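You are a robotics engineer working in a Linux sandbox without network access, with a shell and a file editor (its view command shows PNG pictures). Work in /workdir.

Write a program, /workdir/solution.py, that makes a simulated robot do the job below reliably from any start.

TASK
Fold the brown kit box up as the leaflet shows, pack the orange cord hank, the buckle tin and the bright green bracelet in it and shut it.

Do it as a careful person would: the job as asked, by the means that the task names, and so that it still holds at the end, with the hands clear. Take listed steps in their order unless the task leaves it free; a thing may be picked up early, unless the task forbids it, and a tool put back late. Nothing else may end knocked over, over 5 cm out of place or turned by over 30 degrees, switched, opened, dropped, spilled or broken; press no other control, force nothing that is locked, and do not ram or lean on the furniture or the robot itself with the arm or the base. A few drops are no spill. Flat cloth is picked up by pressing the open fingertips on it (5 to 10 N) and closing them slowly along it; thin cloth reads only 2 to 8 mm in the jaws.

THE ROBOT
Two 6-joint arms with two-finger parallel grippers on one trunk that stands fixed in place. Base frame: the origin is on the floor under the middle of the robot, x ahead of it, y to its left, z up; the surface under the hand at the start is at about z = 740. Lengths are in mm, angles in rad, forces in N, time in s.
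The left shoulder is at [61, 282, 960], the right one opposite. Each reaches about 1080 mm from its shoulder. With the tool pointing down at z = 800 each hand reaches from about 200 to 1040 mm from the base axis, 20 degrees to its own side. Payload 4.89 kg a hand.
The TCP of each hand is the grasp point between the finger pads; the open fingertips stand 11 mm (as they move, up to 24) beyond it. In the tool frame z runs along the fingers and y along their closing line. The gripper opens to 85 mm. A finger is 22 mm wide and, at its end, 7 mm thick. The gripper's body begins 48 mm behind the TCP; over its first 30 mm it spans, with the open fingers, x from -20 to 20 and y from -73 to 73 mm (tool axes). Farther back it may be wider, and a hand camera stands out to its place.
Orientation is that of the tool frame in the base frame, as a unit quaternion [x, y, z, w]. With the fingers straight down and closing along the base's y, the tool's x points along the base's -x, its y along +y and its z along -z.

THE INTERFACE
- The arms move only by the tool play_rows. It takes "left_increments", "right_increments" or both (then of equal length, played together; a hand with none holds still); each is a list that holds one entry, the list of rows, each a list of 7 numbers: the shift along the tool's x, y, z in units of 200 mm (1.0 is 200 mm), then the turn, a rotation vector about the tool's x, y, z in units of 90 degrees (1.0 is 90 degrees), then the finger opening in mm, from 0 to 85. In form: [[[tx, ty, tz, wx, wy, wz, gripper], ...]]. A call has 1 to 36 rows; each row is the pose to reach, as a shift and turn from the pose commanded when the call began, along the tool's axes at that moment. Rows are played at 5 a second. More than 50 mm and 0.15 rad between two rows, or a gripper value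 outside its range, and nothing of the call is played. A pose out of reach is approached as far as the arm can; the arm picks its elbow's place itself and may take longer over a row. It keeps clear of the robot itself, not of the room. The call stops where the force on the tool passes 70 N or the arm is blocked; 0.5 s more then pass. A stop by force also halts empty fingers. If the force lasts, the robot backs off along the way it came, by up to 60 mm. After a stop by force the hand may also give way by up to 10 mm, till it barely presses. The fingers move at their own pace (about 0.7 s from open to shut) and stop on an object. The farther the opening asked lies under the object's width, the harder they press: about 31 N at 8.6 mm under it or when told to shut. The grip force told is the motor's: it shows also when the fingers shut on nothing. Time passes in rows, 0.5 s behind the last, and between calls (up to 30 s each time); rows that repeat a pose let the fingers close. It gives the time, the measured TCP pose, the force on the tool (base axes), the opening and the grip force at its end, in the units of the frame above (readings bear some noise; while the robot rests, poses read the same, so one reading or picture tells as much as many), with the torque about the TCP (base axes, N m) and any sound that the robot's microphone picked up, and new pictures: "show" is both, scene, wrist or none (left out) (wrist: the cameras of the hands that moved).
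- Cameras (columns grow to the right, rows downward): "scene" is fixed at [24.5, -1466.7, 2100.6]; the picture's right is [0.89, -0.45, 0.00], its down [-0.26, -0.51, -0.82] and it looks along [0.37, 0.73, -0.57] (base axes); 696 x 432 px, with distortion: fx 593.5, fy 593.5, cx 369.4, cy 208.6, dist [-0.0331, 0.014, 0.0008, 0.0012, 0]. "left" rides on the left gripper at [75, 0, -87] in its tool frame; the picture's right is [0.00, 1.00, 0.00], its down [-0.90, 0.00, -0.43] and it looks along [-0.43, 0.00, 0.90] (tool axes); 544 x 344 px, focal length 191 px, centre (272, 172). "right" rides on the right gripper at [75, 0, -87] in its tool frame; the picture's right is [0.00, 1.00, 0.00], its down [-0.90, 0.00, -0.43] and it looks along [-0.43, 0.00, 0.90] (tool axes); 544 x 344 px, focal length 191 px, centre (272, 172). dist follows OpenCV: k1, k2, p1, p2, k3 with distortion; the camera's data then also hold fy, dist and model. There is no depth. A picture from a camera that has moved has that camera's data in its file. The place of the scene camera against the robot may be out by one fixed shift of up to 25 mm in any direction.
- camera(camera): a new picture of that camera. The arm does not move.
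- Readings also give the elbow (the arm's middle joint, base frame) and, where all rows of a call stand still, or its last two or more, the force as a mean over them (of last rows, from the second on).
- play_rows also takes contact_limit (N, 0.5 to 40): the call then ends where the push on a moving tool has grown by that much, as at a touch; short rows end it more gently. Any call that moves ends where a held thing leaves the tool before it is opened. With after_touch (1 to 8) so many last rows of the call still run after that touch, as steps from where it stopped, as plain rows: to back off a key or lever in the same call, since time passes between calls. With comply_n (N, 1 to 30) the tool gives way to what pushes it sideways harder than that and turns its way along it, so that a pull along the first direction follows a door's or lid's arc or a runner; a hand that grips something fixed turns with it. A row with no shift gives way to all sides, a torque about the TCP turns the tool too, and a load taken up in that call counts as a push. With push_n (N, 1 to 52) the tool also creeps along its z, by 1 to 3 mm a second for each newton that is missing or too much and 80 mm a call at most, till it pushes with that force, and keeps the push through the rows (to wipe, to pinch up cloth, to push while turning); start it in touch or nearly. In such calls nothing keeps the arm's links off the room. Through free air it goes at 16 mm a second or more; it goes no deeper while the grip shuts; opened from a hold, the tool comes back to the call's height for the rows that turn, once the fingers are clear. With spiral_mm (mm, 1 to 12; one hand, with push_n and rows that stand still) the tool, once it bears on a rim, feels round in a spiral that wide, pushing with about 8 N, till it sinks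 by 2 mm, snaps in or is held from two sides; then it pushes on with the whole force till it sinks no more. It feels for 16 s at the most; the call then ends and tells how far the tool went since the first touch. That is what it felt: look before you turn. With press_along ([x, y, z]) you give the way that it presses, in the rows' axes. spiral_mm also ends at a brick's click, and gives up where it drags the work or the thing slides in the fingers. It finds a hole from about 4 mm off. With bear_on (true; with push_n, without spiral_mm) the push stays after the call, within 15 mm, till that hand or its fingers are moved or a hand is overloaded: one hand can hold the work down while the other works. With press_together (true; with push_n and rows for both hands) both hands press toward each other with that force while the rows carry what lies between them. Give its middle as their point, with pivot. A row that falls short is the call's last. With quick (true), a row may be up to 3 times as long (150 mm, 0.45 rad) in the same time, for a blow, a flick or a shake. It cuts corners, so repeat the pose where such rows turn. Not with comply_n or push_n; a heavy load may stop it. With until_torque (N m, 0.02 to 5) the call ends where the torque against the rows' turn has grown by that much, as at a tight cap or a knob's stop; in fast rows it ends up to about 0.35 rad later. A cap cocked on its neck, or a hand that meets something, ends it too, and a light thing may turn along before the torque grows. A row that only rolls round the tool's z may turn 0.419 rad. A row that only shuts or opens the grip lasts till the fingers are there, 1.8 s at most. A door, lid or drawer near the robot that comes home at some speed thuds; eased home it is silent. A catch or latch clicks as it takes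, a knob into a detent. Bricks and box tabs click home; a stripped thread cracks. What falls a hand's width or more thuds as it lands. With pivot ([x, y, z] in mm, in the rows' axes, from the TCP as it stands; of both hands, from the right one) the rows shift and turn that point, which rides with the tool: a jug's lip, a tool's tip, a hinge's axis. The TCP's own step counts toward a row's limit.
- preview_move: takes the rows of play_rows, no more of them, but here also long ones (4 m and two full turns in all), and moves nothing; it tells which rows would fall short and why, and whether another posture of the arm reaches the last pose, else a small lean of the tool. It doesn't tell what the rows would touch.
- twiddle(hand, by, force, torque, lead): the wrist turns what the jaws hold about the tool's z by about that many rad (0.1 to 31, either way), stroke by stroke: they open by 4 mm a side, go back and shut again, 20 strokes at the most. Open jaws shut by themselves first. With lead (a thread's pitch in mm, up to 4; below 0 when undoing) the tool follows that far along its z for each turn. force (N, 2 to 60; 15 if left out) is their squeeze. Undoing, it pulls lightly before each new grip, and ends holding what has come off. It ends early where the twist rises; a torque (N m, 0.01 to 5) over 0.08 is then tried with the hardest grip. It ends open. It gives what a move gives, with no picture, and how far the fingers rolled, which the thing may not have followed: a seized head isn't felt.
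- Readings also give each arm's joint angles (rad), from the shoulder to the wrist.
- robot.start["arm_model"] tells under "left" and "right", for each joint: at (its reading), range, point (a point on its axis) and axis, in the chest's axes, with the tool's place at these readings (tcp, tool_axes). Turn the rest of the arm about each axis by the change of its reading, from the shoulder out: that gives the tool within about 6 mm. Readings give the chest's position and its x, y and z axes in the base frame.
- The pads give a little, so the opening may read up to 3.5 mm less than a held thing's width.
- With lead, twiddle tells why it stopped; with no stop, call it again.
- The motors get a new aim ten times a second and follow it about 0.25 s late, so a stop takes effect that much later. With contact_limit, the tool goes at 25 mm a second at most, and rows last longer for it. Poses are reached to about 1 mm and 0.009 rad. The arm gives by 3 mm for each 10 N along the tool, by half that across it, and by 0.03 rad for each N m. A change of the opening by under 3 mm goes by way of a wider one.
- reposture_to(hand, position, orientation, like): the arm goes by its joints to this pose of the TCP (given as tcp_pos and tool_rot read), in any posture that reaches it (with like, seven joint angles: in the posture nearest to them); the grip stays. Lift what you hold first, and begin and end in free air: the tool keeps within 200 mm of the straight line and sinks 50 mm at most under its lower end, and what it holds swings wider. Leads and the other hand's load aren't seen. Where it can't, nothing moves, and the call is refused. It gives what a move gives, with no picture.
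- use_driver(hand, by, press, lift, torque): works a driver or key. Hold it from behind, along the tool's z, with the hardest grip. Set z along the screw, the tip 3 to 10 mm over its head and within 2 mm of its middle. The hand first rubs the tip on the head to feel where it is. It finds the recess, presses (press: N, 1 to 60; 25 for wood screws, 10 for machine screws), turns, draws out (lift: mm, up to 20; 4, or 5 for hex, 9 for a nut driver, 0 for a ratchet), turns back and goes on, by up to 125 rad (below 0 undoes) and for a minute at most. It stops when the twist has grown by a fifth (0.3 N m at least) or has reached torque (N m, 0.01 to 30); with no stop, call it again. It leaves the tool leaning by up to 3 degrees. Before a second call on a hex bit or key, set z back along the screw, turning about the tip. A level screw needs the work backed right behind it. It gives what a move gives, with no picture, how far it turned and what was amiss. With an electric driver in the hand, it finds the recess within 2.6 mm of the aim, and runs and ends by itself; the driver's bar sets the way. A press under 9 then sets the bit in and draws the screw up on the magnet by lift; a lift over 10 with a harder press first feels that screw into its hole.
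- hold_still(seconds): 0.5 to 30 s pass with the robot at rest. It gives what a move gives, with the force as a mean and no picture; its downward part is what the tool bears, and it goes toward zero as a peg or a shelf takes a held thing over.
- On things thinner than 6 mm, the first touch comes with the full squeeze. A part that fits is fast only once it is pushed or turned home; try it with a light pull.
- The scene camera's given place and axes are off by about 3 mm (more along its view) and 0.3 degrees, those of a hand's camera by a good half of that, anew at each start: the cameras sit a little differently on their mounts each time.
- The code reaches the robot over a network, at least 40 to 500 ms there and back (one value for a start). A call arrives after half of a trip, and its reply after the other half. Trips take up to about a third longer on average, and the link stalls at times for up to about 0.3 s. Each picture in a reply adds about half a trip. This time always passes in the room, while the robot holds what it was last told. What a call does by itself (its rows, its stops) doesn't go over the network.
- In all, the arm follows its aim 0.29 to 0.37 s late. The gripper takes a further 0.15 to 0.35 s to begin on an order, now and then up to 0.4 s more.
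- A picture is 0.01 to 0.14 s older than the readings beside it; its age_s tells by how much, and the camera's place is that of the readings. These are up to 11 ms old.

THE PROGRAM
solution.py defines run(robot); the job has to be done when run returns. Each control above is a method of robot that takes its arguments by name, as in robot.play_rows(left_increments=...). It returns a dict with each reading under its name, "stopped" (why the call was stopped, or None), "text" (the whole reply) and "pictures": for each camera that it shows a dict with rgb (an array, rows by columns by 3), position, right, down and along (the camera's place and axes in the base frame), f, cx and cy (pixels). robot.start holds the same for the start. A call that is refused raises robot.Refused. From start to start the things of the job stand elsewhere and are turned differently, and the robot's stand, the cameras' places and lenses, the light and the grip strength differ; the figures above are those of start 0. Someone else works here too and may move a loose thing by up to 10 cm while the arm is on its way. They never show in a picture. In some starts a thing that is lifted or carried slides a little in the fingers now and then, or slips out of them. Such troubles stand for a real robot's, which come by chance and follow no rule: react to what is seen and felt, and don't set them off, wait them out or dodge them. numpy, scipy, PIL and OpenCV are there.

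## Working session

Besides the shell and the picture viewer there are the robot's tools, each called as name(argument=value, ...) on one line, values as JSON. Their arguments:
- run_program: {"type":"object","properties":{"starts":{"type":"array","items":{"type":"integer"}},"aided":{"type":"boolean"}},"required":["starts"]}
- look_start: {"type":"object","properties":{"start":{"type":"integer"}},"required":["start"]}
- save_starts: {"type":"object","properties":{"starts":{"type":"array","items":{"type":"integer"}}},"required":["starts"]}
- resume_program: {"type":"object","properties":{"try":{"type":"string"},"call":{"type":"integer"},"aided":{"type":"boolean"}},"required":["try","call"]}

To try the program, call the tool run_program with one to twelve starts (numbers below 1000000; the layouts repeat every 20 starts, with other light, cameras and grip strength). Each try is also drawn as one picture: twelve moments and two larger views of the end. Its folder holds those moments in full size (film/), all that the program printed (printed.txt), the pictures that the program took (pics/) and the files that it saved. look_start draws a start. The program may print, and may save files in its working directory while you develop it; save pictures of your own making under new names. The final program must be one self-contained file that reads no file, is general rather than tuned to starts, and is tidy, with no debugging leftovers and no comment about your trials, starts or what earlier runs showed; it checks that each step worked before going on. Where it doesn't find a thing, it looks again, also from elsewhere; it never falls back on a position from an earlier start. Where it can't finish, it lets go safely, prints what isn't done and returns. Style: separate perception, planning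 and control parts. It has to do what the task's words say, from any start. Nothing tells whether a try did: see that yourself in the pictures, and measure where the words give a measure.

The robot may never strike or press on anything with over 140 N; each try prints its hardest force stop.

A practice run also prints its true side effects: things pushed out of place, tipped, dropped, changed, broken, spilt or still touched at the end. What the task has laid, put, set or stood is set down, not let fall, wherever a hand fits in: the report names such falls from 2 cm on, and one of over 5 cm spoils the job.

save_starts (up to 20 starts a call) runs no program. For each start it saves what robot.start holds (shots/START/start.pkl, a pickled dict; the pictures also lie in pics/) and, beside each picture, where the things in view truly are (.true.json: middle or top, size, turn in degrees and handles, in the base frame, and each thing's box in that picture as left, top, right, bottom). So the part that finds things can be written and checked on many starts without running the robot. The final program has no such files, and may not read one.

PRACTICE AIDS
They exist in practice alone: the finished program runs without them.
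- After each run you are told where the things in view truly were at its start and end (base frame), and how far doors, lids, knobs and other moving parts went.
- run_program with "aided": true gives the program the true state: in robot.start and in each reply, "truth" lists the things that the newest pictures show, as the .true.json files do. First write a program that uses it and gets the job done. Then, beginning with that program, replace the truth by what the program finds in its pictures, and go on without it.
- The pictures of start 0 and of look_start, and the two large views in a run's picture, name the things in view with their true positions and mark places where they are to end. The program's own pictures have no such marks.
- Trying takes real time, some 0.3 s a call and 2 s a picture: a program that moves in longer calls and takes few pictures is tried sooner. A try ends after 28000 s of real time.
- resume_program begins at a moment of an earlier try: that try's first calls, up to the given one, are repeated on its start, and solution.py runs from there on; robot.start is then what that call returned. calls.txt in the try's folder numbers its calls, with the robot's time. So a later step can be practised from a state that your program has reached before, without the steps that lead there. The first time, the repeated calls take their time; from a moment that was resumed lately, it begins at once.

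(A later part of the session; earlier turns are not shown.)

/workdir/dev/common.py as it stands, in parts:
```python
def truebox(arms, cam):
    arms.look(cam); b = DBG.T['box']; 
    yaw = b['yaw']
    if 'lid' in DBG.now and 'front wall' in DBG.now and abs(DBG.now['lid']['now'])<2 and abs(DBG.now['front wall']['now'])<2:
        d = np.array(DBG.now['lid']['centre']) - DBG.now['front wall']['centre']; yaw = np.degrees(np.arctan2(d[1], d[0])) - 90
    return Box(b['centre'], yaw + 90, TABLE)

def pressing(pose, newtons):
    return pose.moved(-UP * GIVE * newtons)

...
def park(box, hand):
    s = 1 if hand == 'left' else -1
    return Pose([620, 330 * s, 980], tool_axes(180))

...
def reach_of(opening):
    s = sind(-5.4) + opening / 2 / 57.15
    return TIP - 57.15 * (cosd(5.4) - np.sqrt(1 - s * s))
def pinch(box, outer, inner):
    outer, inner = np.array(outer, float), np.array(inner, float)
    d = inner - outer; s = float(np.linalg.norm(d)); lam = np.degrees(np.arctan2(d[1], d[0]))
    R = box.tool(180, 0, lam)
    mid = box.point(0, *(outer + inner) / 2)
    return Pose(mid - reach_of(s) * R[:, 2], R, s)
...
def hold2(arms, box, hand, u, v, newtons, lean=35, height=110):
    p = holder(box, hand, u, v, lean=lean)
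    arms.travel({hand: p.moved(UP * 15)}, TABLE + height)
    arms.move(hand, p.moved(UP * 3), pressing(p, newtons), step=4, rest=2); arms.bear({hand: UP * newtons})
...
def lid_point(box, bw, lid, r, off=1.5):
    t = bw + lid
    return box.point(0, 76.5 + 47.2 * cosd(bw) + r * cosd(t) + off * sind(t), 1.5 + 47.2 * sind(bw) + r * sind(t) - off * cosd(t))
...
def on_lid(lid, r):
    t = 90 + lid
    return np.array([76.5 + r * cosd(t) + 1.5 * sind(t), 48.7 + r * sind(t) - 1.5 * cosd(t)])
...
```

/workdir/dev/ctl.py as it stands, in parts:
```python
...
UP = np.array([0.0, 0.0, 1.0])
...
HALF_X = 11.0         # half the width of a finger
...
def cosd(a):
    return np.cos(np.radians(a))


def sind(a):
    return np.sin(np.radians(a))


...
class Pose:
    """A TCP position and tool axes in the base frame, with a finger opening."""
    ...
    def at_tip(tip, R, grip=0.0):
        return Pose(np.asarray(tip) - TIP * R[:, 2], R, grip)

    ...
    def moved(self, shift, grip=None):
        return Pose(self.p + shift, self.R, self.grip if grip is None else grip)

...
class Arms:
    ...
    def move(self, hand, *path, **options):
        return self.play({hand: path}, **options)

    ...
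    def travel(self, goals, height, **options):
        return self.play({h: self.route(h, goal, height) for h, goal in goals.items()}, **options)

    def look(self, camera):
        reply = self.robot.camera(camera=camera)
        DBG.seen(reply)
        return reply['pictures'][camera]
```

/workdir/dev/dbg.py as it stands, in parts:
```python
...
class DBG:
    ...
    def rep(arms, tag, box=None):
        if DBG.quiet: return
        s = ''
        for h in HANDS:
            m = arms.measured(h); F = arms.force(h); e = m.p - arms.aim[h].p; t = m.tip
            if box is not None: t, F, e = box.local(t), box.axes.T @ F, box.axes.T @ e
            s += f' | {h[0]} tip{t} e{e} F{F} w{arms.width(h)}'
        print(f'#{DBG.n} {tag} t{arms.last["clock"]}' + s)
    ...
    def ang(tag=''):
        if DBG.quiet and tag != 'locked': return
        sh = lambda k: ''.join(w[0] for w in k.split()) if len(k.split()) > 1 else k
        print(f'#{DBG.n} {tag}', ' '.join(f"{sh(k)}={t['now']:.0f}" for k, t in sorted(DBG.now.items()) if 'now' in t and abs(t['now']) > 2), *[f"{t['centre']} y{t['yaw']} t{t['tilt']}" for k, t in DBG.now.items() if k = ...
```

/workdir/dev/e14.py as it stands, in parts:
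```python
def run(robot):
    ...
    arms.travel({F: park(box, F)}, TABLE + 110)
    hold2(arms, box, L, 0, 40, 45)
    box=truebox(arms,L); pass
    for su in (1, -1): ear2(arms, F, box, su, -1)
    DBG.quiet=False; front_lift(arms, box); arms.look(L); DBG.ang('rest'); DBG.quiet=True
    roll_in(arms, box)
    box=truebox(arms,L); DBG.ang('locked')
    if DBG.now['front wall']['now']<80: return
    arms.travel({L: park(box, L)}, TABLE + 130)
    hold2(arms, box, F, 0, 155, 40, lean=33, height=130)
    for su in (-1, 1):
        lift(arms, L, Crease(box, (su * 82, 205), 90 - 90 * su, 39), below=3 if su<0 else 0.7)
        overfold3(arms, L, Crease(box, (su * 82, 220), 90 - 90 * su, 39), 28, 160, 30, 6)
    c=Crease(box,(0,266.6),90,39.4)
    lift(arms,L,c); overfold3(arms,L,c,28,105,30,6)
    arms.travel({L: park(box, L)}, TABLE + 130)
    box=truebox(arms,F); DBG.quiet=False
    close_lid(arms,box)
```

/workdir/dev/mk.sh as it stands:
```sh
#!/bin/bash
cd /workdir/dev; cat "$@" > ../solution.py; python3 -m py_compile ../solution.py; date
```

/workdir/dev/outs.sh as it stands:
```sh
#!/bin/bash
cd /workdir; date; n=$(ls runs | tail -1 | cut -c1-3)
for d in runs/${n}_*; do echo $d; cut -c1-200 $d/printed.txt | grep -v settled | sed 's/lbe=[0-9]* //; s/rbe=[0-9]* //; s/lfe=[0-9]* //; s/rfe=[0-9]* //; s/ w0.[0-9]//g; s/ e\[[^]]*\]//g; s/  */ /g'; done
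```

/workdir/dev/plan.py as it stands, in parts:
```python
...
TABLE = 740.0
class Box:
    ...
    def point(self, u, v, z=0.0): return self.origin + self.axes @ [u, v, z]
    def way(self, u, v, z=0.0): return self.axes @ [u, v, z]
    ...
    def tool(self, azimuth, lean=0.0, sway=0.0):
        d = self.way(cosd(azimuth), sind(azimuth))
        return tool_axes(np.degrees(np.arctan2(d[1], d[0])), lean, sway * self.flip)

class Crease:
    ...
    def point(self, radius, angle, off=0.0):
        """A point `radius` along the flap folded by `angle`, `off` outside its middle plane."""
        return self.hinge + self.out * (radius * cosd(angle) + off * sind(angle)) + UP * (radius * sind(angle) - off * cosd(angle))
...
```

```bash
cd /workdir; dev/outs.sh | sed -n '/click/,$p' | sed 's/llw=94 //; s/rlw=94 //; s/ls=9[01] //; s/rs=9[01] //'
```

```text
 >> 92 ['heard: click, click'] 
 bite 5.4 [11.9 -0.2 3.8] [131.4 205.6 0.1]
 bite 6.6 [14.5 0.6 3.3] [130.8 205.9 0.2]
 caught [12.3 1.7 -1.4]
 bite 5.4 [-1.7 14.9 7.4] [ 0.7 317.4 0.1]
 caught [ 1.6 16.2 -0.2]
#121 hold t385.3 | l tip[-57.3 329.6 213.4] F[-0.1 0. -0.1] | r tip[ -0. -66.2 55.6] F[-6.7 -0.4 26.4]
#122 fw=90 iw=89 lf=62 wt=90 [676.0, -1.0, 742.0] y0.0 t0
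 bite 4.0 [-1.1 11.2 8.9] [ 1.1 279. 1.7]
 caught [-0.1 9.2 0.2]
#128 dropped t406.7 | l tip[ 0.2 295.4 38.4] F[-0. 0.6 0. ] | r tip[ 1.8 -65.8 55.4] F[-2.1 -2.7 26.8]
#129 fw=90 iw=89 llw=95 lid=21 lf=63 rlw=92 wt=90 [676.0, -2.0, 741.0] y0.0 t0
#130 half t412.2 | l tip[ -0.3 142.2 153.7] F[-0.3 1. -0.6] | r tip[ 1.9 -67. 55.4] F[-2. -2.9 25.2]
#131 fw=91 iw=89 llw=95 lid=62 lf=62 rlw=92 wt=90 [676.0, -2.0, 743.0] y0.0 t1
#132 wall up t418.6 | l tip[ -0.2 28.3 130.3] F[-0.5 0.3 0.9] | r tip[ 1.9 -65.6 55.5] F[-1.2 -1.2 26.2]
#133 fw=90 iw=88 llw=105 lid=112 lf=63 rlw=104 wt=91 [676.0, -2.0, 741.0] y0.0 t0
#135 free t426.7 | l tip[ -0.5 182.9 66.3] F[ 0.2 1. -0.2] w60.2 | r tip[ 2. -65.6 55.5] F[-1. -0.5 25.6]
#136 fw=90 iw=88 llw=95 lid=62 lf=63 rlw=92 wt=91 [677.0, -2.0, 741.0] y0.0 t0
#137 upright t432.0 | l tip[ 0.1 55.8 53.9] F[0.8 3.5 2.9] w72.2 | r tip[ 2.6 -68.3 55.4] F[-0.9 -7.9 25.6]
#138 bw=25 fw=91 iw=87 llw=105 lid=127 lf=62 rlw=104 wt=92 [677.0, -6.0, 741.0] y0.0 t0
#139 48 t434.1 | l tip[ 0.3 53. 51. ] F[0. 3.3 2.4] w72.4 | r tip[ 2.6 -68.2 55.4] F[-0.6 -7.5 25.3]
#140 bw=25 fw=91 iw=87 llw=105 lid=127 lf=62 rlw=104 wt=92 [677.0, -6.0, 741.0] y0.0 t0
#141 away t437.4 | l tip[ 0.5 52.7 50.5] F[-0. 0.5 2.7] w71.1 | r tip[ -0.9 -110.7 65.9] F[ 0.8 0.3 -1. ]
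#142 bw=10 fw=89 iw=87 llw=104 lid=123 lf=62 rlw=102 wt=92 [677.0, -19.0, 741.0] y0.0 t0
#143 66 t440.5 | l tip[ 0.3 47.8 47.5] F[0.1 0.5 0.9] w65.9 | r tip[ -0.9 -110.9 66. ] F[-0.1 -0.1 0.3]
#144 bw=15 fw=89 iw=87 llw=102 lid=122 lf=62 rlw=101 wt=92 [677.0, -38.0, 741.0] y0.0 t0
#145 tuck t446.2 | l tip[ 0.4 47.9 47.3] F[-0.1 0.1 0.5] w65.9 | r tip[ -1. -74.2 55.1] F[0.4 0.1 0. ]
#146 bw=15 fw=89 iw=87 llw=102 lid=122 lf=62 rlw=101 wt=92 [677.0, -39.0, 741.0] y0.0 t0
#147 lid 72 t448.6 | l tip[-0. 46.4 45.3] F[0.3 0.5 1.1] w67.6 | r tip[ -1. -74.2 55.2] F[-0.2 0.1 0.1]
#148 bw=16 fw=89 iw=87 llw=102 lid=124 lf=62 rlw=100 wt=92 [677.0, -43.0, 741.0] y0.0 t0
#149 lid 78 t450.9 | l tip[ 0.7 46. 43.8] F[0.6 2.5 4.7] w67.0 | r tip[ -1. -74.6 55. ] F[-0. -1.6 -0. ]
#150 bw=14 fw=89 iw=87 llw=101 lid=127 lf=60 rlw=100 wt=92 [677.0, -46.0, 741.0] y0.0 t0
#151 lid 82 t453.0 | l tip[ 0.7 45.5 44.8] F[-1.5 1.9 10.8] w68.4 | r tip[ -1. -74.6 55.1] F[ 0.2 -2.8 0.2]
#152 bw=14 fw=89 iw=87 llw=101 lid=127 lf=59 rlw=100 wt=92 [677.0, -46.0, 741.0] y0.0 t0
#153 out t455.7 | l tip[ 0.5 45.1 41.4] F[-0.4 0.3 3.5] w66.8 | r tip[ -0.7 -106.1 57.7] F[-0.3 1.3 -0.5]
#154 bw=20 fw=89 iw=87 llw=101 lid=127 lf=51 rlw=100 wt=92 [677.0, -46.0, 741.0] y0.0 t0
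#156 press t465.4 | l tip[ 0.3 46. 40. ] F[-0.1 1.6 2. ] w66.8 | r tip[ -0.7 -51.6 51.4] F[ 0. -2.1 1.4]
#157 bw=30 fw=89 iw=87 llw=105 lid=127 lf=105 rlw=105 wt=92 [678.0, -22.0, 741.0] y0.0 t0
#158 back off t468.5 | l tip[ 0.9 105.8 119. ] F[ 0.2 0.1 -0.8] w66.1 | r tip[ -0.7 -51.2 50.9] F[ 0.5 -0.1 0.8]
#159 fw=89 iw=87 llw=95 ls=89 lid=84 lf=63 rs=89 wt=92 [679.0, -38.0, 741.0] y0.0 t0
#160 free t476.1 | l tip[ 0.9 105.8 119. ] F[0.1 0. 0. ] w66.1 | r tip[ -0.6 -130.3 139.1] F[-0.1 0. -0.1]
#161 bw=14 fw=89 iw=87 llw=95 lid=84 lf=63 rlw=92 wt=92 [679.0, -39.0, 741.0] y0.0 t0
#161 free L t476.1 | l tip[ 0.9 105.8 119. ] F[0.1 0. 0. ] w66.1 | r tip[ -0.6 -130.3 139.1] F[-0.1 0. -0.1]
#162 bw=14 fw=89 iw=87 llw=95 lid=84 lf=63 rlw=92 wt=92 [679.0, -39.0, 741.0] y0.0 t0
#162 later t476.1 | l tip[ 0.9 105.8 119. ] F[0.1 0. 0. ] w66.1 | r tip[ -0.6 -130.3 139.1] F[-0.1 0. -0.1]
#163 bw=14 fw=89 iw=87 llw=95 lid=84 lf=63 rlw=92 wt=92 [679.0, -40.0, 741.0] y0.0 t0
#163 later t476.1 | l tip[ 0.9 105.8 119. ] F[0.1 0. 0. ] w66.1 | r tip[ -0.6 -130.3 139.1] F[-0.1 0. -0.1]
#164 bw=14 fw=89 iw=87 llw=95 ls=89 lid=84 lf=63 wt=92 [679.0, -40.0, 741.0] y0.0 t0
```

```bash
cd /workdir/dev; cat >> common.py <<'E'
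def raise_back(arms, box):
    F,L=box.front,box.back
    def see(tag, cam=None):
        DBG.rep(arms,tag,box); arms.look(cam or F); DBG.ang()
    hold2(arms, box, F, 0, 12, 40, height=130)
    box=truebox(arms,F)
    def grasp(bw, opening, out=0):
        lean=-35*bw/80
        R=box.tool(180,0,lean)
        hinge=lid_point(box,bw,0,142.9,0)
        return Pose(hinge-(13+out+reach_of(opening))*R[:,2],R,opening)
    arms.travel({L:grasp(0,56,40)},TABLE+110)
    arms.move(L,grasp(0,56),step=10)
    arms.move(L,grasp(0,30),grasp(0,0),rest=3,insist=True); see('pinched')
    arms.move(L,*[grasp(a,0) for a in np.linspace(0,80,17)[1:]],step=12,rest=25,insist=True); see('raised')
    arms.move(L,*[grasp(a,0) for a in np.linspace(80,50,7)[1:]],step=12,insist=True)
    arms.move(L,grasp(50,40),grasp(50,40),grasp(50,40),grasp(50,40,60),step=15,insist=True); see('let go')
    return box
def close_lid(arms, box):
    F,L=box.front,box.back
    def see(tag, cam=None):
        DBG.rep(arms,tag,box); arms.look(cam or F); DBG.ang()
    R2=box.tool(90,-35)
    p2=Pose.at_tip(box.point(0,-75,50)+HALF_X*R2[:,0],R2)
    arms.travel({F:p2.moved(UP*15)},TABLE+90)
    arms.move(F,p2.moved(UP*3),pressing(p2,30),step=4,rest=2); see('hold')
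    box=truebox(arms,F)
    def upper(v,z,s,lam): return pinch(box,[v,z],[v+s*cosd(lam),z-s*sind(lam)])
    st=arms.move(L,upper(200,250,40,0),upper(290,200,40,0),upper(290,120,50,15),upper(230,85,60,38),turn=0.1); see('behind')
    arms.move(L,upper(165,80,62,48),upper(115,88,66,52),upper(85,93,70,56),step=10,turn=0.08,rest=2,insist=True); see('mid')
    arms.move(L,pinch(box,on_lid(25,50),[90,32]),pinch(box,on_lid(40,50),[78.5,28]),step=10,turn=0.08,rest=2,insist=True); see('upright')
    arms.move(L,pinch(box,on_lid(48,52),[78.5,28]),step=4,turn=0.05,rest=2,insist=True); see('48')
    R=box.tool(90,-10)
    def pusher(v,z): return Pose.at_tip(box.point(0,v,z)-HALF_X*R[:,0],R)
    arms.move(F,p2.moved(UP*6),p2.moved(UP*10+box.way(0,-35)),pusher(-105,66),step=10,rest=1); see('away')
    arms.move(L,pinch(box,on_lid(66,58),[78.5,36]),step=4,turn=0.05,rest=2,insist=True); see('66')
    arms.move(F,pusher(-88,68),pusher(-73,60),pusher(-62,56),step=2,rest=2); see('tuck')
    for lid in (72,78,82):
        arms.move(L,pinch(box,on_lid(lid,60),[78.5,36]),step=2,turn=0.03,rest=2,insist=True); see('lid %d'%lid)
    arms.move(F,pusher(-95,58),step=5,rest=1); see('out')
    arms.move(F,pusher(-95,95),pusher(-40,95),pusher(-40,78),step=12)
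    arms.move(F,pusher(-40,50),step=2,rest=15); see('press')
    arms.move(L,arms.aim[L].moved(box.way(0,60,80)),step=10,insist=True); see('back off')
    arms.move(F,pusher(-40,65),pusher(-120,140),step=6,rest=10); see('free'); see('free L',L)
    arms.robot.hold_still(seconds=30); see('later'); see('later', 'scene')
def seat(arms, box):
    F=box.front
    p=Pose.at_tip(box.point(0,-71,50.5),box.tool(270))
    arms.travel({F:p.moved(UP*15)},TABLE+110)
    arms.move(F,p.moved(UP*3),pressing(p,30),step=3,rest=2)
E
python3 - <<'E'
s=open('e14.py').read()
s=s.replace("    arms.travel({L: park(box, L)}, TABLE + 130)\n    hold2(arms, box, F, 0, 155","    seat(arms,box)\n    arms.travel({L: park(box, L)}, TABLE + 130)\n    hold2(arms, box, F, 0, 155")
s=s.replace("    arms.travel({L: park(box, L)}, TABLE + 130)\n    box=truebox(arms,F); DBG.quiet=False\n","    DBG.quiet=False; print('RAISE')\n    box=raise_back(arms,box)\n")
open('e14.py','w').write(s)
E
./mk.sh ctl.py dbg.py plan.py common.py e14.py; tail -12 e14.py
```

```text
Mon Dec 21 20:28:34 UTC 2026
    if DBG.now['front wall']['now']<80: return
    seat(arms,box)
    arms.travel({L: park(box, L)}, TABLE + 130)
    hold2(arms, box, F, 0, 155, 40, lean=33, height=130)
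    for su in (-1, 1):
        lift(arms, L, Crease(box, (su * 82, 205), 90 - 90 * su, 39), below=3 if su<0 else 0.7)
        overfold3(arms, L, Crease(box, (su * 82, 220), 90 - 90 * su, 39), 28, 160, 30, 6)
    c=Crease(box,(0,266.6),90,39.4)
    lift(arms,L,c); overfold3(arms,L,c,28,105,30,6)
    DBG.quiet=False; print('RAISE')
    box=raise_back(arms,box)
    close_lid(arms,box)
```

run_program(starts=[4], aided=true)

```text
start 4: the program ran to its end; ended at 511 s after 174 calls; force stops 0; side effects: none; picture: runs/032_start4/film.png
truly, at the start (base frame, mm): brown kit box middle [810.0, -25.0, 741.0], turned 7.0 degrees; orange cord hank middle [893.0, 331.0, 750.0], turned -47.0 degrees; brown kit box inside top [809.0, -24.0, 743.0], turned 7.0 degrees; buckle tin middle [967.0, -237.0, 749.0], turned -52.0 degrees; bright green bracelet middle [784.0, -339.0, 749.0], turned -34.0 degrees; brown kit box left lid wing middle [686.0, 159.0, 741.0], turned to 0.0 degrees (shut 90.0, open 0.0); brown kit box left back ear middle [688.0, 60.0, 741.0], turned to 0.0 degrees (shut 90.0, open 0.0); brown kit box left side middle [700.0, -39.0, 741.0], turned to 0.0 degrees (shut 90.0, open 0.0); brown kit box lid middle [785.0, 168.0, 741.0], turned to 0.0 degrees (shut 90.0, open 0.0); brown kit box lid flap middle [774.0, 258.0, 741.0], turned to 0.0 degrees (shut 90.0, open 0.0); brown kit box back wall middle [797.0, 74.0, 741.0], turned to -0.0 degrees (shut 90.0, open 0.0); brown kit box left front ear middle [713.0, -141.0, 741.0], turned to -0.0 degrees (shut 90.0, open 0.0)
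truly, at the end (base frame, mm): brown kit box middle [678.0, -212.0, 741.0], turned 0.0 degrees; orange cord hank middle [893.0, 331.0, 750.0], turned -47.0 degrees; brown kit box inside top [678.0, -210.0, 743.0], turned 0.0 degrees; buckle tin middle [967.0, -237.0, 749.0], turned -52.0 degrees; bright green bracelet middle [784.0, -339.0, 749.0], turned -34.0 degrees; brown kit box lid flap middle [678.0, 65.0, 743.0], turned to 15.3 degrees (shut 90.0, open 0.0); brown kit box right back ear middle [738.0, -140.0, 765.0], turned to 93.8 degrees (shut 90.0, open 0.0); brown kit box back wall middle [678.0, -115.0, 754.0], turned to 31.2 degrees (shut 90.0, open 0.0); brown kit box left back ear middle [618.0, -140.0, 765.0], turned to 93.2 degrees (shut 90.0, open 0.0); brown kit box right side middle [765.0, -212.0, 765.0], turned to 90.8 degrees (shut 90.0, open 0.0); brown kit box left side middle [592.0, -212.0, 765.0], turned to 90.3 degrees (shut 90.0, open 0.0); brown kit box lid middle [678.0, -25.0, 754.0], turned to -41.1 degrees (shut 90.0, open 0.0); brown kit box wall top middle [679.0, -285.0, 788.0], turned to 93.8 degrees (shut 90.0, open 0.0); brown kit box right lid wing middle [759.0, -18.0, 771.0], turned to 95.5 degrees (shut 90.0, open 0.0); brown kit box left lid wing middle [597.0, -19.0, 771.0], turned to 91.7 degrees (shut 90.0, open 0.0); brown kit box inner wall middle [679.0, -282.0, 765.0], turned to 85.3 degrees (shut 90.0, open 0.0)
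truly, parts that move: brown kit box left lid wing turns from 90 (shut) to 0 (open) degrees: 0 at the start, 0 to 155.4 on the way, 91.7 at the end; brown kit box left back ear turns from 90 (shut) to 0 (open) degrees: 0 at the start, -52.1 to 163.6 on the way, 93.2 at the end; brown kit box left side turns from 90 (shut) to 0 (open) degrees: 0 at the start, -0.4 to 152.6 on the way, 90.3 at the end; brown kit box lid turns from 90 (shut) to 0 (open) degrees: 0 at the start, -41.1 to 0.2 on the way, -41.1 at the end; brown kit box lid flap turns from 90 (shut) to 0 (open) degrees: 0 at the start, -27.4 to 102.1 on the way, 15.3 at the end; brown kit box back wall turns from 90 (shut) to 0 (open) degrees: -0 at the start, -0.2 to 72.9 on the way, 31.2 at the end; brown kit box left front ear turns from 90 (shut) to 0 (open) degrees: -0 at the start, -52.1 to 164.2 on the way, 89.7 at the end; brown kit box front wall turns from 90 (shut) to 0 (open) degrees: -0 at the start, -0 to 90.7 on the way, 90 at the end
 -0. ] w0.2
#156  bw=42 iw=85 lbe=93 llw=92 ls=90 lid=-34 lf=16 rbe=94 rlw=96 rs=91 wt=94 [678.0, -196.0, 741.0] y0.0 t0
#157 lid 78 t453.5 | l tip[ 0.  44.7 42. ] e[ 0.1 -0.9 -1. ] F[ 0.   0.3 -0.1] w65.9 | r tip[ -0.7 -72.   54.5] e[-0.6  0.9  0.4] F[-0.1  0.   0.1] w0.2
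#158  bw=40 iw=85 lbe=93 llw=92 ls=90 lid=-36 lf=16 rbe=94 rlw=96 rs=91 wt=94 [679.0, -210.0, 741.0] y0.0 t0
#159 lid 82 t455.6 | l tip[-0.4 45.2 39.7] e[-0.3 -0.4 -1.3] F[-0.1  0.2 -0.2] w65.9 | r tip[ -0.7 -72.1  54.4] e[-0.6  0.8  0.3] F[-0.1  0.1  0.1] w0.2
#160  bw=39 iw=85 lbe=93 llw=92 ls=90 lid=-36 lf=16 rbe=94 rlw=96 rs=91 wt=94 [679.0, -211.0, 741.0] y0.0 t0
#161 out t458.3 | l tip[-0.4 45.3 39.7] e[-0.3 -0.3 -1.3] F[ 0.3 -0.1  0.2] w65.9 | r tip[  -1.1 -105.7   56.3] e[-1.   0.2  0.2] F[ 0.3  0.1 -0.4] w0.2
#162  bw=39 iw=85 lbe=93 llw=92 ls=90 lid=-36 lf=16 rbe=94 rlw=96 rs=91 wt=94 [679.0, -211.0, 741.0] y0.0 t0
#164 press t468.3 | l tip[-0.4 45.3 39.7] e[-0.3 -0.3 -1.3] F[-0.1  0.4 -0. ] w65.9 | r tip[ -1.3 -50.1  48. ] e[-1.2  0.8 -0.1] F[ 0.1 -0.   0.1] w0.2
#165  bw=39 iw=85 lbe=93 llw=92 ls=90 lid=-36 lf=16 rbe=94 rlw=96 rs=91 wt=94 [678.0, -212.0, 741.0] y0.0 t0
#166 back off t471.4 | l tip[ -0.8 104.7 119.9] e[-0.7 -0.9 -1.1] F[ 0.4  0.9 -0.1] w65.9 | r tip[ -1.2 -50.   48. ] e[-1.1  0.9 -0.1] F[0.3 0.2 0.1] w0.2
#167  bw=31 iw=85 lbe=93 llw=92 ls=90 lid=-41 lf=15 rbe=94 rlw=96 rs=91 wt=94 [678.0, -212.0, 741.0] y0.0 t0
#168 free t478.9 | l tip[ -0.8 104.5 119.8] e[-0.7 -1.1 -1.2] F[-0.1 -0.1  0.1] w65.9 | r tip[  -0.7 -130.5  138.4] e[-0.6  0.4  0.3] F[ 0.1 -0.   0.1] w0.2
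#169  bw=31 iw=85 lbe=93 llw=92 ls=90 lid=-41 lf=15 rbe=94 rlw=96 rs=91 wt=94 [678.0, -212.0, 741.0] y0.0 t0
#169 free L t478.9 | l tip[ -0.8 104.5 119.8] e[-0.7 -1.1 -1.2] F[-0.1 -0.1  0.1] w65.9 | r tip[  -0.7 -130.5  138.4] e[-0.6  0.4  0.3] F[ 0.1 -0.   0.1] w0.2
#170  bw=31 iw=85 lbe=93 llw=92 ls=90 lid=-41 lf=15 rbe=94 rlw=96 rs=91 wt=94 [678.0, -212.0, 741.0] y0.0 t0
#170 later t478.9 | l tip[ -0.8 104.5 119.8] e[-0.7 -1.1 -1.2] F[-0.1 -0.1  0.1] w65.9 | r tip[  -0.7 -130.5  138.4] e[-0.6  0.4  0.3] F[ 0.1 -0.   0.1] w0.2
#171  bw=31 iw=85 lbe=93 llw=92 ls=90 lid=-41 lf=15 rbe=94 rlw=96 rs=91 wt=94 [678.0, -212.0, 741.0] y0.0 t0
#171 later t478.9 | l tip[ -0.8 104.5 119.8] e[-0.7 -1.1 -1.2] F[-0.1 -0.1  0.1] w65.9 | r tip[  -0.7 -130.5  138.4] e[-0.6  0.4  0.3] F[ 0.1 -0.   0.1] w0.2
#172  bw=31 iw=85 lbe=93 llw=92 ls=90 lid=-41 lf=15 rbe=94 rlw=96 rs=91 wt=94 [678.0, -212.0, 741.0] y0.0 t0
```

```bash
cd /workdir; dev/outs.sh | sed -n '/RAISE/,$p' | sed 's/llw=9[345] //; s/rlw=9[345] //; s/ls=9[01] //; s/rs=9[01] //; s/fw=9[01] //; s/iw=8[6-9] //; s/wt=9[0-2] //'
```

```text
RAISE
#129 pinched t394.3 | l tip[ 0.7 266.3 13.7] F[0.8 2.8 0.9] w3.4 | r tip[-1.8 22. 8.8] F[ 0.5 1. 37.7]
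#130 fw=89 lf=90 [682.0, -2.0, 741.0] y0.0 t0
#132 raised t407.7 | l tip[ 0.9 115.9 198.6] F[2.3 0.9 0.7] w3.4 | r tip[-2.2 21.7 8.3] F[-0.4 0.4 37.7]
#133 bw=73 fw=89 lf=-27 [681.0, -2.0, 741.0] y0.0 t0
#135 let go t413.4 | l tip[ 0.3 222.8 212.1] F[-0.1 -0.7 -0.7] w40.0 | r tip[-2.1 21.7 8.3] F[-0.7 -0.7 38.3]
#136 bw=31 fw=89 lf=6 [682.0, -2.0, 741.0] y0.0 t0
#138 hold t418.9 | l tip[ 0.6 223. 212. ] F[ 0. 0.1 -0.1] w40.0 | r tip[ -0.3 -65.9 55.5] F[-6. 0.2 29. ]
#139 fw=89 lf=6 [680.0, -3.0, 742.0] y0.0 t0
#141 behind t424.0 | l tip[ -0.3 249.3 62. ] F[-0.8 0.5 0.3] w74.6 | r tip[ 1.9 -64.3 55.2] F[-5.1 0.8 29.3]
#142 llw=92 lf=6 rlw=96 wt=93 [680.0, -3.0, 742.0] y0.0 t0
#143 mid t429.8 | l tip[ 0.1 97. 58.9] F[-0.1 0. -0.1] w70.8 | r tip[ 0.5 -64.4 42.5] F[ 0.1 0.3 -0.2]
#144 bw=44 iw=85 llw=92 lid=-38 lf=18 rlw=96 wt=94 [680.0, -129.0, 741.0] y0.0 t0
#145 upright t433.2 | l tip[-0.2 54.7 53.6] F[0.1 0.2 0.1] w68.6 | r tip[ 0.5 -64.5 42.5] F[-0.1 0. 0. ]
#146 bw=40 iw=85 llw=92 lid=-37 lf=17 rlw=96 wt=94 [678.0, -176.0, 741.0] y0.0 t0
#147 48 t435.3 | l tip[-0.3 51.2 51.1] F[-0. 0.2 -0. ] w68.6 | r tip[ 0.5 -64.4 42.5] F[-0.2 -0. 0.1]
#148 bw=40 iw=85 llw=92 lid=-36 lf=17 rlw=96 wt=94 [678.0, -180.0, 741.0] y0.0 t0
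#149 away t438.6 | l tip[-0.3 51.3 51.1] F[ 0.3 0.4 -0.1] w68.6 | r tip[ -1.4 -115.1 64.2] F[ 0.4 0.4 -0.4]
#150 bw=40 iw=85 llw=92 lid=-36 lf=17 rlw=96 wt=94 [678.0, -181.0, 741.0] y0.0 t0
#151 66 t441.7 | l tip[-0.5 46.5 48.7] F[-0.1 0.4 -0.1] w66.8 | r tip[ -1.3 -115.5 64.3] F[-0.2 -0.2 -0.3]
#152 bw=42 iw=85 llw=92 lid=-34 lf=17 rlw=96 wt=94 [678.0, -190.0, 741.0] y0.0 t0
#153 tuck t448.0 | l tip[-0.5 46.5 48.5] F[-0.1 -0.2 -0.1] w66.8 | r tip[ -0.7 -72. 54.4] F[0.1 0. 0.4]
#154 bw=42 iw=85 llw=92 lid=-34 lf=17 rlw=96 wt=94 [678.0, -191.0, 741.0] y0.0 t0
#155 lid 72 t450.3 | l tip[ 0.2 45.2 44.8] F[ 0. 0.3 -0.1] w67.5 | r tip[ -0.7 -72. 54.5] F[-0.1 0.1 -0. ]
#156 bw=42 iw=85 llw=92 lid=-34 lf=16 rlw=96 wt=94 [678.0, -196.0, 741.0] y0.0 t0
#157 lid 78 t453.5 | l tip[ 0. 44.7 42. ] F[ 0. 0.3 -0.1] w65.9 | r tip[ -0.7 -72. 54.5] F[-0.1 0. 0.1]
#158 bw=40 iw=85 llw=92 lid=-36 lf=16 rlw=96 wt=94 [679.0, -210.0, 741.0] y0.0 t0
#159 lid 82 t455.6 | l tip[-0.4 45.2 39.7] F[-0.1 0.2 -0.2] w65.9 | r tip[ -0.7 -72.1 54.4] F[-0.1 0.1 0.1]
#160 bw=39 iw=85 llw=92 lid=-36 lf=16 rlw=96 wt=94 [679.0, -211.0, 741.0] y0.0 t0
#161 out t458.3 | l tip[-0.4 45.3 39.7] F[ 0.3 -0.1 0.2] w65.9 | r tip[ -1.1 -105.7 56.3] F[ 0.3 0.1 -0.4]
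#162 bw=39 iw=85 llw=92 lid=-36 lf=16 rlw=96 wt=94 [679.0, -211.0, 741.0] y0.0 t0
#164 press t468.3 | l tip[-0.4 45.3 39.7] F[-0.1 0.4 -0. ] w65.9 | r tip[ -1.3 -50.1 48. ] F[ 0.1 -0. 0.1]
#165 bw=39 iw=85 llw=92 lid=-36 lf=16 rlw=96 wt=94 [678.0, -212.0, 741.0] y0.0 t0
#166 back off t471.4 | l tip[ -0.8 104.7 119.9] F[ 0.4 0.9 -0.1] w65.9 | r tip[ -1.2 -50. 48. ] F[0.3 0.2 0.1]
#167 bw=31 iw=85 llw=92 lid=-41 lf=15 rlw=96 wt=94 [678.0, -212.0, 741.0] y0.0 t0
#168 free t478.9 | l tip[ -0.8 104.5 119.8] F[-0.1 -0.1 0.1] w65.9 | r tip[ -0.7 -130.5 138.4] F[ 0.1 -0. 0.1]
#169 bw=31 iw=85 llw=92 lid=-41 lf=15 rlw=96 wt=94 [678.0, -212.0, 741.0] y0.0 t0
#169 free L t478.9 | l tip[ -0.8 104.5 119.8] F[-0.1 -0.1 0.1] w65.9 | r tip[ -0.7 -130.5 138.4] F[ 0.1 -0. 0.1]
#170 bw=31 iw=85 llw=92 lid=-41 lf=15 rlw=96 wt=94 [678.0, -212.0, 741.0] y0.0 t0
#170 later t478.9 | l tip[ -0.8 104.5 119.8] F[-0.1 -0.1 0.1] w65.9 | r tip[ -0.7 -130.5 138.4] F[ 0.1 -0. 0.1]
#171 bw=31 iw=85 llw=92 lid=-41 lf=15 rlw=96 wt=94 [678.0, -212.0, 741.0] y0.0 t0
#171 later t478.9 | l tip[ -0.8 104.5 119.8] F[-0.1 -0.1 0.1] w65.9 | r tip[ -0.7 -130.5 138.4] F[ 0.1 -0. 0.1]
#172 bw=31 iw=85 llw=92 lid=-41 lf=15 rlw=96 wt=94 [678.0, -212.0, 741.0] y0.0 t0
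```

```bash
cd /workdir/dev; python3 - <<'E'
s=open('common.py').read()
s=s.replace("lean=-35*bw/80","lean=38*bw/88")
s=s.replace("np.linspace(0,80,17)[1:]],step=12,rest=25","np.linspace(0,88,17)[1:]],step=12,rest=28").replace("np.linspace(80,50,7)","np.linspace(88,50,7)")
s=s.replace("upper(200,250,40,0),upper(290,200,40,0),upper(290,120,50,15),upper(230,85,60,38)","upper(200,250,40,0),upper(270,210,40,0),upper(270,95,50,15),upper(215,75,60,35)")
open('common.py','w').write(s)
E
./mk.sh ctl.py dbg.py plan.py common.py e14.py
cat > o.sh <<'E'
#!/bin/bash
/workdir/dev/outs.sh | sed -n "/$1/,\$p" | sed 's/llw=9[345] //; s/rlw=9[345] //; s/ls=9[01] //; s/rs=9[01] //; s/fw=\(89\|9[01]\) //; s/iw=8[6-9] //; s/wt=9[0-2] //'
E
chmod +x o.sh
```

```text
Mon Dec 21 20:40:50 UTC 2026
```

run_program(starts=[4], aided=true)

```text
start 4: the program ran to its end; ended at 507 s after 172 calls; force stops 0; side effects: none; picture: runs/033_start4/film.png
truly, at the start (base frame, mm): brown kit box middle [810.0, -25.0, 741.0], turned 7.0 degrees; orange cord hank middle [893.0, 331.0, 750.0], turned -47.0 degrees; brown kit box inside top [809.0, -24.0, 743.0], turned 7.0 degrees; buckle tin middle [967.0, -237.0, 749.0], turned -52.0 degrees; bright green bracelet middle [784.0, -339.0, 749.0], turned -34.0 degrees; brown kit box left lid wing middle [686.0, 159.0, 741.0], turned to 0.0 degrees (shut 90.0, open 0.0); brown kit box left back ear middle [688.0, 60.0, 741.0], turned to 0.0 degrees (shut 90.0, open 0.0); brown kit box left side middle [700.0, -39.0, 741.0], turned to 0.0 degrees (shut 90.0, open 0.0); brown kit box lid middle [785.0, 168.0, 741.0], turned to 0.0 degrees (shut 90.0, open 0.0); brown kit box lid flap middle [774.0, 258.0, 741.0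], turned to 0.0 degrees (shut 90.0, open 0.0); brown kit box back wall middle [797.0, 74.0, 741.0], turned to -0.0 degrees (shut 90.0, open 0.0); brown kit box left front ear middle [713.0, -141.0, 741.0], turned to -0.0 degrees (shut 90.0, open 0.0)
truly, at the end (base frame, mm): brown kit box middle [679.0, -135.0, 741.0], turned 0.0 degrees; orange cord hank middle [893.0, 331.0, 750.0], turned -47.0 degrees; brown kit box inside top [679.0, -134.0, 743.0], turned 0.0 degrees; buckle tin middle [967.0, -237.0, 749.0], turned -52.0 degrees; bright green bracelet middle [784.0, -339.0, 749.0], turned -34.0 degrees; brown kit box lid flap middle [679.0, 18.0, 922.0], turned to 60.5 degrees (shut 90.0, open 0.0); brown kit box lid middle [679.0, 2.0, 841.0], turned to 21.4 degrees (shut 90.0, open 0.0); brown kit box wall top middle [679.0, -209.0, 789.0], turned to 90.1 degrees (shut 90.0, open 0.0); brown kit box left lid wing middle [598.0, -13.0, 851.0], turned to 93.9 degrees (shut 90.0, open 0.0); brown kit box right lid wing middle [759.0, -13.0, 851.0], turned to 95.3 degrees (shut 90.0, open 0.0); brown kit box inner wall middle [679.0, -205.0, 765.0], turned to 89.0 degrees (shut 90.0, open 0.0); brown kit box front wall middle [679.0, -212.0, 765.0], turned to 89.4 degrees (shut 90.0, open 0.0); brown kit box left side middle [592.0, -136.0, 765.0], turned to 89.7 degrees (shut 90.0, open 0.0); brown kit box right side middle [765.0, -135.0, 765.0], turned to 91.4 degrees (shut 90.0, open 0.0); brown kit box left back ear middle [619.0, -63.0, 765.0], turned to 91.2 degrees (shut 90.0, open 0.0); brown kit box right back ear middle [738.0, -63.0, 764.0], turned to 92.6 degrees (shut 90.0, open 0.0)
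truly, parts that move: brown kit box left lid wing turns from 90 (shut) to 0 (open) degrees: 0 at the start, 0 to 159.1 on the way, 93.9 at the end; brown kit box left back ear turns from 90 (shut) to 0 (open) degrees: 0 at the start, -49.4 to 162.5 on the way, 91.2 at the end; brown kit box left side turns from 90 (shut) to 0 (open) degrees: 0 at the start, -0.6 to 152 on the way, 89.7 at the end; brown kit box lid turns from 90 (shut) to 0 (open) degrees: 0 at the start, -0.3 to 46.5 on the way, 21.4 at the end; brown kit box lid flap turns from 90 (shut) to 0 (open) degrees: 0 at the start, 0 to 104.7 on the way, 60.5 at the end; brown kit box back wall turns from 90 (shut) to 0 (open) degrees: -0 at the start, -0.3 to 90.6 on the way, 37 at the end; brown kit box left front ear turns from 90 (shut) to 0 (open) degrees: -0 at the start, -49.4 to 164.5 on the way, 89.6 at the end; brown kit box front wall turns from 90 (shut) to 0 (open) degrees: -0 at the start, -0 to 90.7 on the way, 89.4 at the end
 3.5] F[ 0.2 -1.9  4.5] w0.2
#154  bw=54 fw=89 iw=89 lbe=91 lfe=90 llw=94 ls=90 lid=43 rbe=93 rs=91 wt=90 [679.0, -84.0, 741.0] y0.0 t0
#155 lid 78 t449.2 | l tip[-0.  46.7 41.2] e[-0.1  1.3 -1.9] F[-0.3  2.5  0.9] w66.8 | r tip[  0.1 -72.5  57.3] e[-0.   0.1  3.2] F[ 0.  -0.3  4.2] w0.2
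#156  bw=47 fw=89 iw=89 lbe=91 llw=94 ls=90 lid=44 rbe=93 rlw=95 rs=91 wt=90 [679.0, -101.0, 741.0] y0.0 t0
#157 lid 82 t451.3 | l tip[ 0.1 46.6 40. ] e[ 0.1  1.2 -1.1] F[0.  3.6 1.4] w65.6 | r tip[  0.  -72.8  57.1] e[ 0.  -0.2  3. ] F[ 0.2 -1.5  4.1] w0.2
#158  bw=44 iw=89 lbe=91 llw=94 ls=90 lid=44 lf=93 rbe=93 rlw=95 rs=91 wt=90 [679.0, -111.0, 741.0] y0.0 t0
#159 out t454.0 | l tip[-0.  46.1 38.8] e[-0.1  0.5 -2.2] F[ 0.4  0.2 -1.2] w65.8 | r tip[  -0.2 -105.8   58.7] e[-0.2 -0.1  2.6] F[-0.8  0.3  2.9] w0.2
#160  bw=53 fw=89 iw=89 lbe=91 lfe=90 ls=90 lid=46 rbe=93 rfe=90 rs=91 wt=90 [679.0, -111.0, 741.0] y0.0 t0
#162 press t463.9 | l tip[-0.  46.1 38.8] e[-0.1  0.5 -2.2] F[ 0.2  0.1 -0. ] w65.8 | r tip[ -0.6 -51.   50. ] e[-0.6 -0.2  1.9] F[0.4 1.1 3.8] w0.2
#163  bw=37 iw=89 lbe=91 llw=94 ls=90 lid=39 lf=89 rbe=93 rlw=95 rs=91 wt=90 [679.0, -135.0, 741.0] y0.0 t0
#164 back off t467.1 | l tip[ -0.2 106.  119.2] e[-0.3  0.4 -1.8] F[ 0.1 -0.4  0. ] w65.8 | r tip[ -0.6 -51.   49.8] e[-0.6 -0.2  1.7] F[0.6 1.5 3.8] w0.2
#165  bw=37 iw=89 lbe=91 llw=94 ls=90 lid=39 lf=89 rbe=93 rlw=95 rs=91 wt=90 [679.0, -135.0, 741.0] y0.0 t0
#166 free t474.6 | l tip[ -0.2 105.8 119.2] e[-0.3  0.2 -1.8] F[ 0.1 -0.1  0. ] w65.8 | r tip[  -0.8 -131.6  139.1] e[-0.8 -0.7  1. ] F[ 0.  -0.  -0.1] w0.2
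#167  fw=89 iw=89 lfe=90 llw=94 ls=90 lid=21 lf=60 rfe=90 rlw=95 rs=91 wt=90 [679.0, -135.0, 741.0] y0.0 t0
#167 free L t474.6 | l tip[ -0.2 105.8 119.2] e[-0.3  0.2 -1.8] F[ 0.1 -0.1  0. ] w65.8 | r tip[  -0.8 -131.6  139.1] e[-0.8 -0.7  1. ] F[ 0.  -0.  -0.1] w0.2
#168  fw=89 iw=89 lfe=90 llw=94 ls=90 lid=21 lf=60 rfe=90 rlw=95 rs=91 wt=90 [679.0, -135.0, 741.0] y0.0 t0
#168 later t474.6 | l tip[ -0.2 105.8 119.2] e[-0.3  0.2 -1.8] F[ 0.1 -0.1  0. ] w65.8 | r tip[  -0.8 -131.6  139.1] e[-0.8 -0.7  1. ] F[ 0.  -0.  -0.1] w0.2
#169  fw=89 iw=89 lfe=90 llw=94 ls=90 lid=21 lf=60 rfe=90 rlw=95 rs=91 wt=90 [679.0, -135.0, 741.0] y0.0 t0
#169 later t474.6 | l tip[ -0.2 105.8 119.2] e[-0.3  0.2 -1.8] F[ 0.1 -0.1  0. ] w65.8 | r tip[  -0.8 -131.6  139.1] e[-0.8 -0.7  1. ] F[ 0.  -0.  -0.1] w0.2
#170  fw=89 iw=89 lbe=91 llw=94 ls=90 lid=21 lf=60 rbe=93 rlw=95 rs=91 wt=90 [679.0, -135.0, 741.0] y0.0 t0
```

```bash
/workdir/dev/o.sh RAISE
```

```text
RAISE
#127 pinched t391.8 | l tip[ -0.1 266.5 14.2] F[-0.8 -1.3 2.2] w3.1 | r tip[-0.5 21.4 8.5] F[-0. -0.4 38.1]
#128 lf=90 rs=92 [679.0, -2.0, 741.0] y0.0 t0
#130 raised t405.8 | l tip[ 0.2 75. 200.7] F[2.7 0.8 1.2] w3.3 | r tip[-0.8 21.7 8.5] F[-1.1 -0.3 38.2]
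#131 bw=81 lf=38 rs=92 [678.0, -2.0, 741.0] y0.0 t0
#133 let go t411.6 | l tip[ -0.7 172.4 212.5] F[-0.4 -1.3 -0.4] w39.8 | r tip[-0.6 21.6 8.5] F[-0.3 -0.2 38.4]
#134 bw=38 lf=60 rs=92 [679.0, -2.0, 741.0] y0.0 t0
#136 hold t417.0 | l tip[ -0.1 172.4 212.1] F[ 0.1 0.2 -0.1] w39.8 | r tip[ -0.8 -66.2 55.5] F[-6.6 -0.8 26.9]
#137 lf=60 rs=92 [677.0, -3.0, 742.0] y0.0 t0
#139 behind t421.4 | l tip[ 1. 239.4 55.8] F[-1.2 10.3 7.2] w60.3 | r tip[ 1.6 -65.2 55.5] F[-6.2 -1.2 27.2]
#140 lf=79 rs=92 [677.0, -3.0, 741.0] y0.0 t0
#141 mid t426.0 | l tip[ 0.1 98.7 57.7] F[0.8 0.9 1. ] w70.0 | r tip[ 3.2 -68.2 55.5] F[-3.1 -7. 26.3]
#142 bw=67 lid=34 [679.0, -7.0, 741.0] y0.0 t0
#143 upright t428.8 | l tip[ 0.1 56.2 53.4] F[0.6 0.6 1.6] w69.4 | r tip[ 3.3 -68.1 55.5] F[-2.6 -6.4 26.6]
#144 bw=87 lid=41 lf=60 [679.0, -7.0, 741.0] y0.0 t0
#145 48 t430.9 | l tip[ 0.2 53.5 50.6] F[0.6 1.9 0.4] w68.8 | r tip[ 3.3 -68. 55.5] F[-2.2 -6.2 26. ]
#146 bw=91 lid=43 lf=60 [679.0, -7.0, 741.0] y0.0 t0
#147 away t434.2 | l tip[ 0.6 53.4 50.3] F[-0.6 0.6 0.7] w68.8 | r tip[ -0.4 -115.7 65.1] F[-0.3 0.4 0.2]
#148 bw=91 lid=42 lf=60 [679.0, -9.0, 741.0] y0.0 t0
#149 66 t438.2 | l tip[ 0.3 47.6 47.5] F[0. 0.4 0.3] w66.4 | r tip[ -0.6 -115.6 65.5] F[-0.2 0. 0.5]
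#150 bw=79 lid=32 [679.0, -60.0, 741.0] y0.0 t0
#151 tuck t444.5 | l tip[ 0.2 49. 48. ] F[1.2 3.1 1.3] w68.6 | r tip[ 0.2 -72.7 57.6] F[-0.4 -1.6 4.6]
#152 bw=62 lid=40 [679.0, -64.0, 741.0] y0.0 t0
#153 lid 72 t446.9 | l tip[ 0.2 47.5 45.8] F[-0.1 3.9 2. ] w67.7 | r tip[ 0.3 -72.8 57.6] F[ 0.2 -1.9 4.5]
#154 bw=54 lid=43 [679.0, -84.0, 741.0] y0.0 t0
#155 lid 78 t449.2 | l tip[-0. 46.7 41.2] F[-0.3 2.5 0.9] w66.8 | r tip[ 0.1 -72.5 57.3] F[ 0. -0.3 4.2]
#156 bw=47 lid=44 [679.0, -101.0, 741.0] y0.0 t0
#157 lid 82 t451.3 | l tip[ 0.1 46.6 40. ] F[0. 3.6 1.4] w65.6 | r tip[ 0. -72.8 57.1] F[ 0.2 -1.5 4.1]
#158 bw=44 lid=44 lf=93 [679.0, -111.0, 741.0] y0.0 t0
#159 out t454.0 | l tip[-0. 46.1 38.8] F[ 0.4 0.2 -1.2] w65.8 | r tip[ -0.2 -105.8 58.7] F[-0.8 0.3 2.9]
#160 bw=53 lid=46 [679.0, -111.0, 741.0] y0.0 t0
#162 press t463.9 | l tip[-0. 46.1 38.8] F[ 0.2 0.1 -0. ] w65.8 | r tip[ -0.6 -51. 50. ] F[0.4 1.1 3.8]
#163 bw=37 lid=39 lf=89 [679.0, -135.0, 741.0] y0.0 t0
#164 back off t467.1 | l tip[ -0.2 106. 119.2] F[ 0.1 -0.4 0. ] w65.8 | r tip[ -0.6 -51. 49.8] F[0.6 1.5 3.8]
#165 bw=37 lid=39 lf=89 [679.0, -135.0, 741.0] y0.0 t0
#166 free t474.6 | l tip[ -0.2 105.8 119.2] F[ 0.1 -0.1 0. ] w65.8 | r tip[ -0.8 -131.6 139.1] F[ 0. -0. -0.1]
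#167 lid=21 lf=60 [679.0, -135.0, 741.0] y0.0 t0
#167 free L t474.6 | l tip[ -0.2 105.8 119.2] F[ 0.1 -0.1 0. ] w65.8 | r tip[ -0.8 -131.6 139.1] F[ 0. -0. -0.1]
#168 lid=21 lf=60 [679.0, -135.0, 741.0] y0.0 t0
#168 later t474.6 | l tip[ -0.2 105.8 119.2] F[ 0.1 -0.1 0. ] w65.8 | r tip[ -0.8 -131.6 139.1] F[ 0. -0. -0.1]
#169 lid=21 lf=60 [679.0, -135.0, 741.0] y0.0 t0
#169 later t474.6 | l tip[ -0.2 105.8 119.2] F[ 0.1 -0.1 0. ] w65.8 | r tip[ -0.8 -131.6 139.1] F[ 0. -0. -0.1]
#170 lid=21 lf=60 [679.0, -135.0, 741.0] y0.0 t0
```

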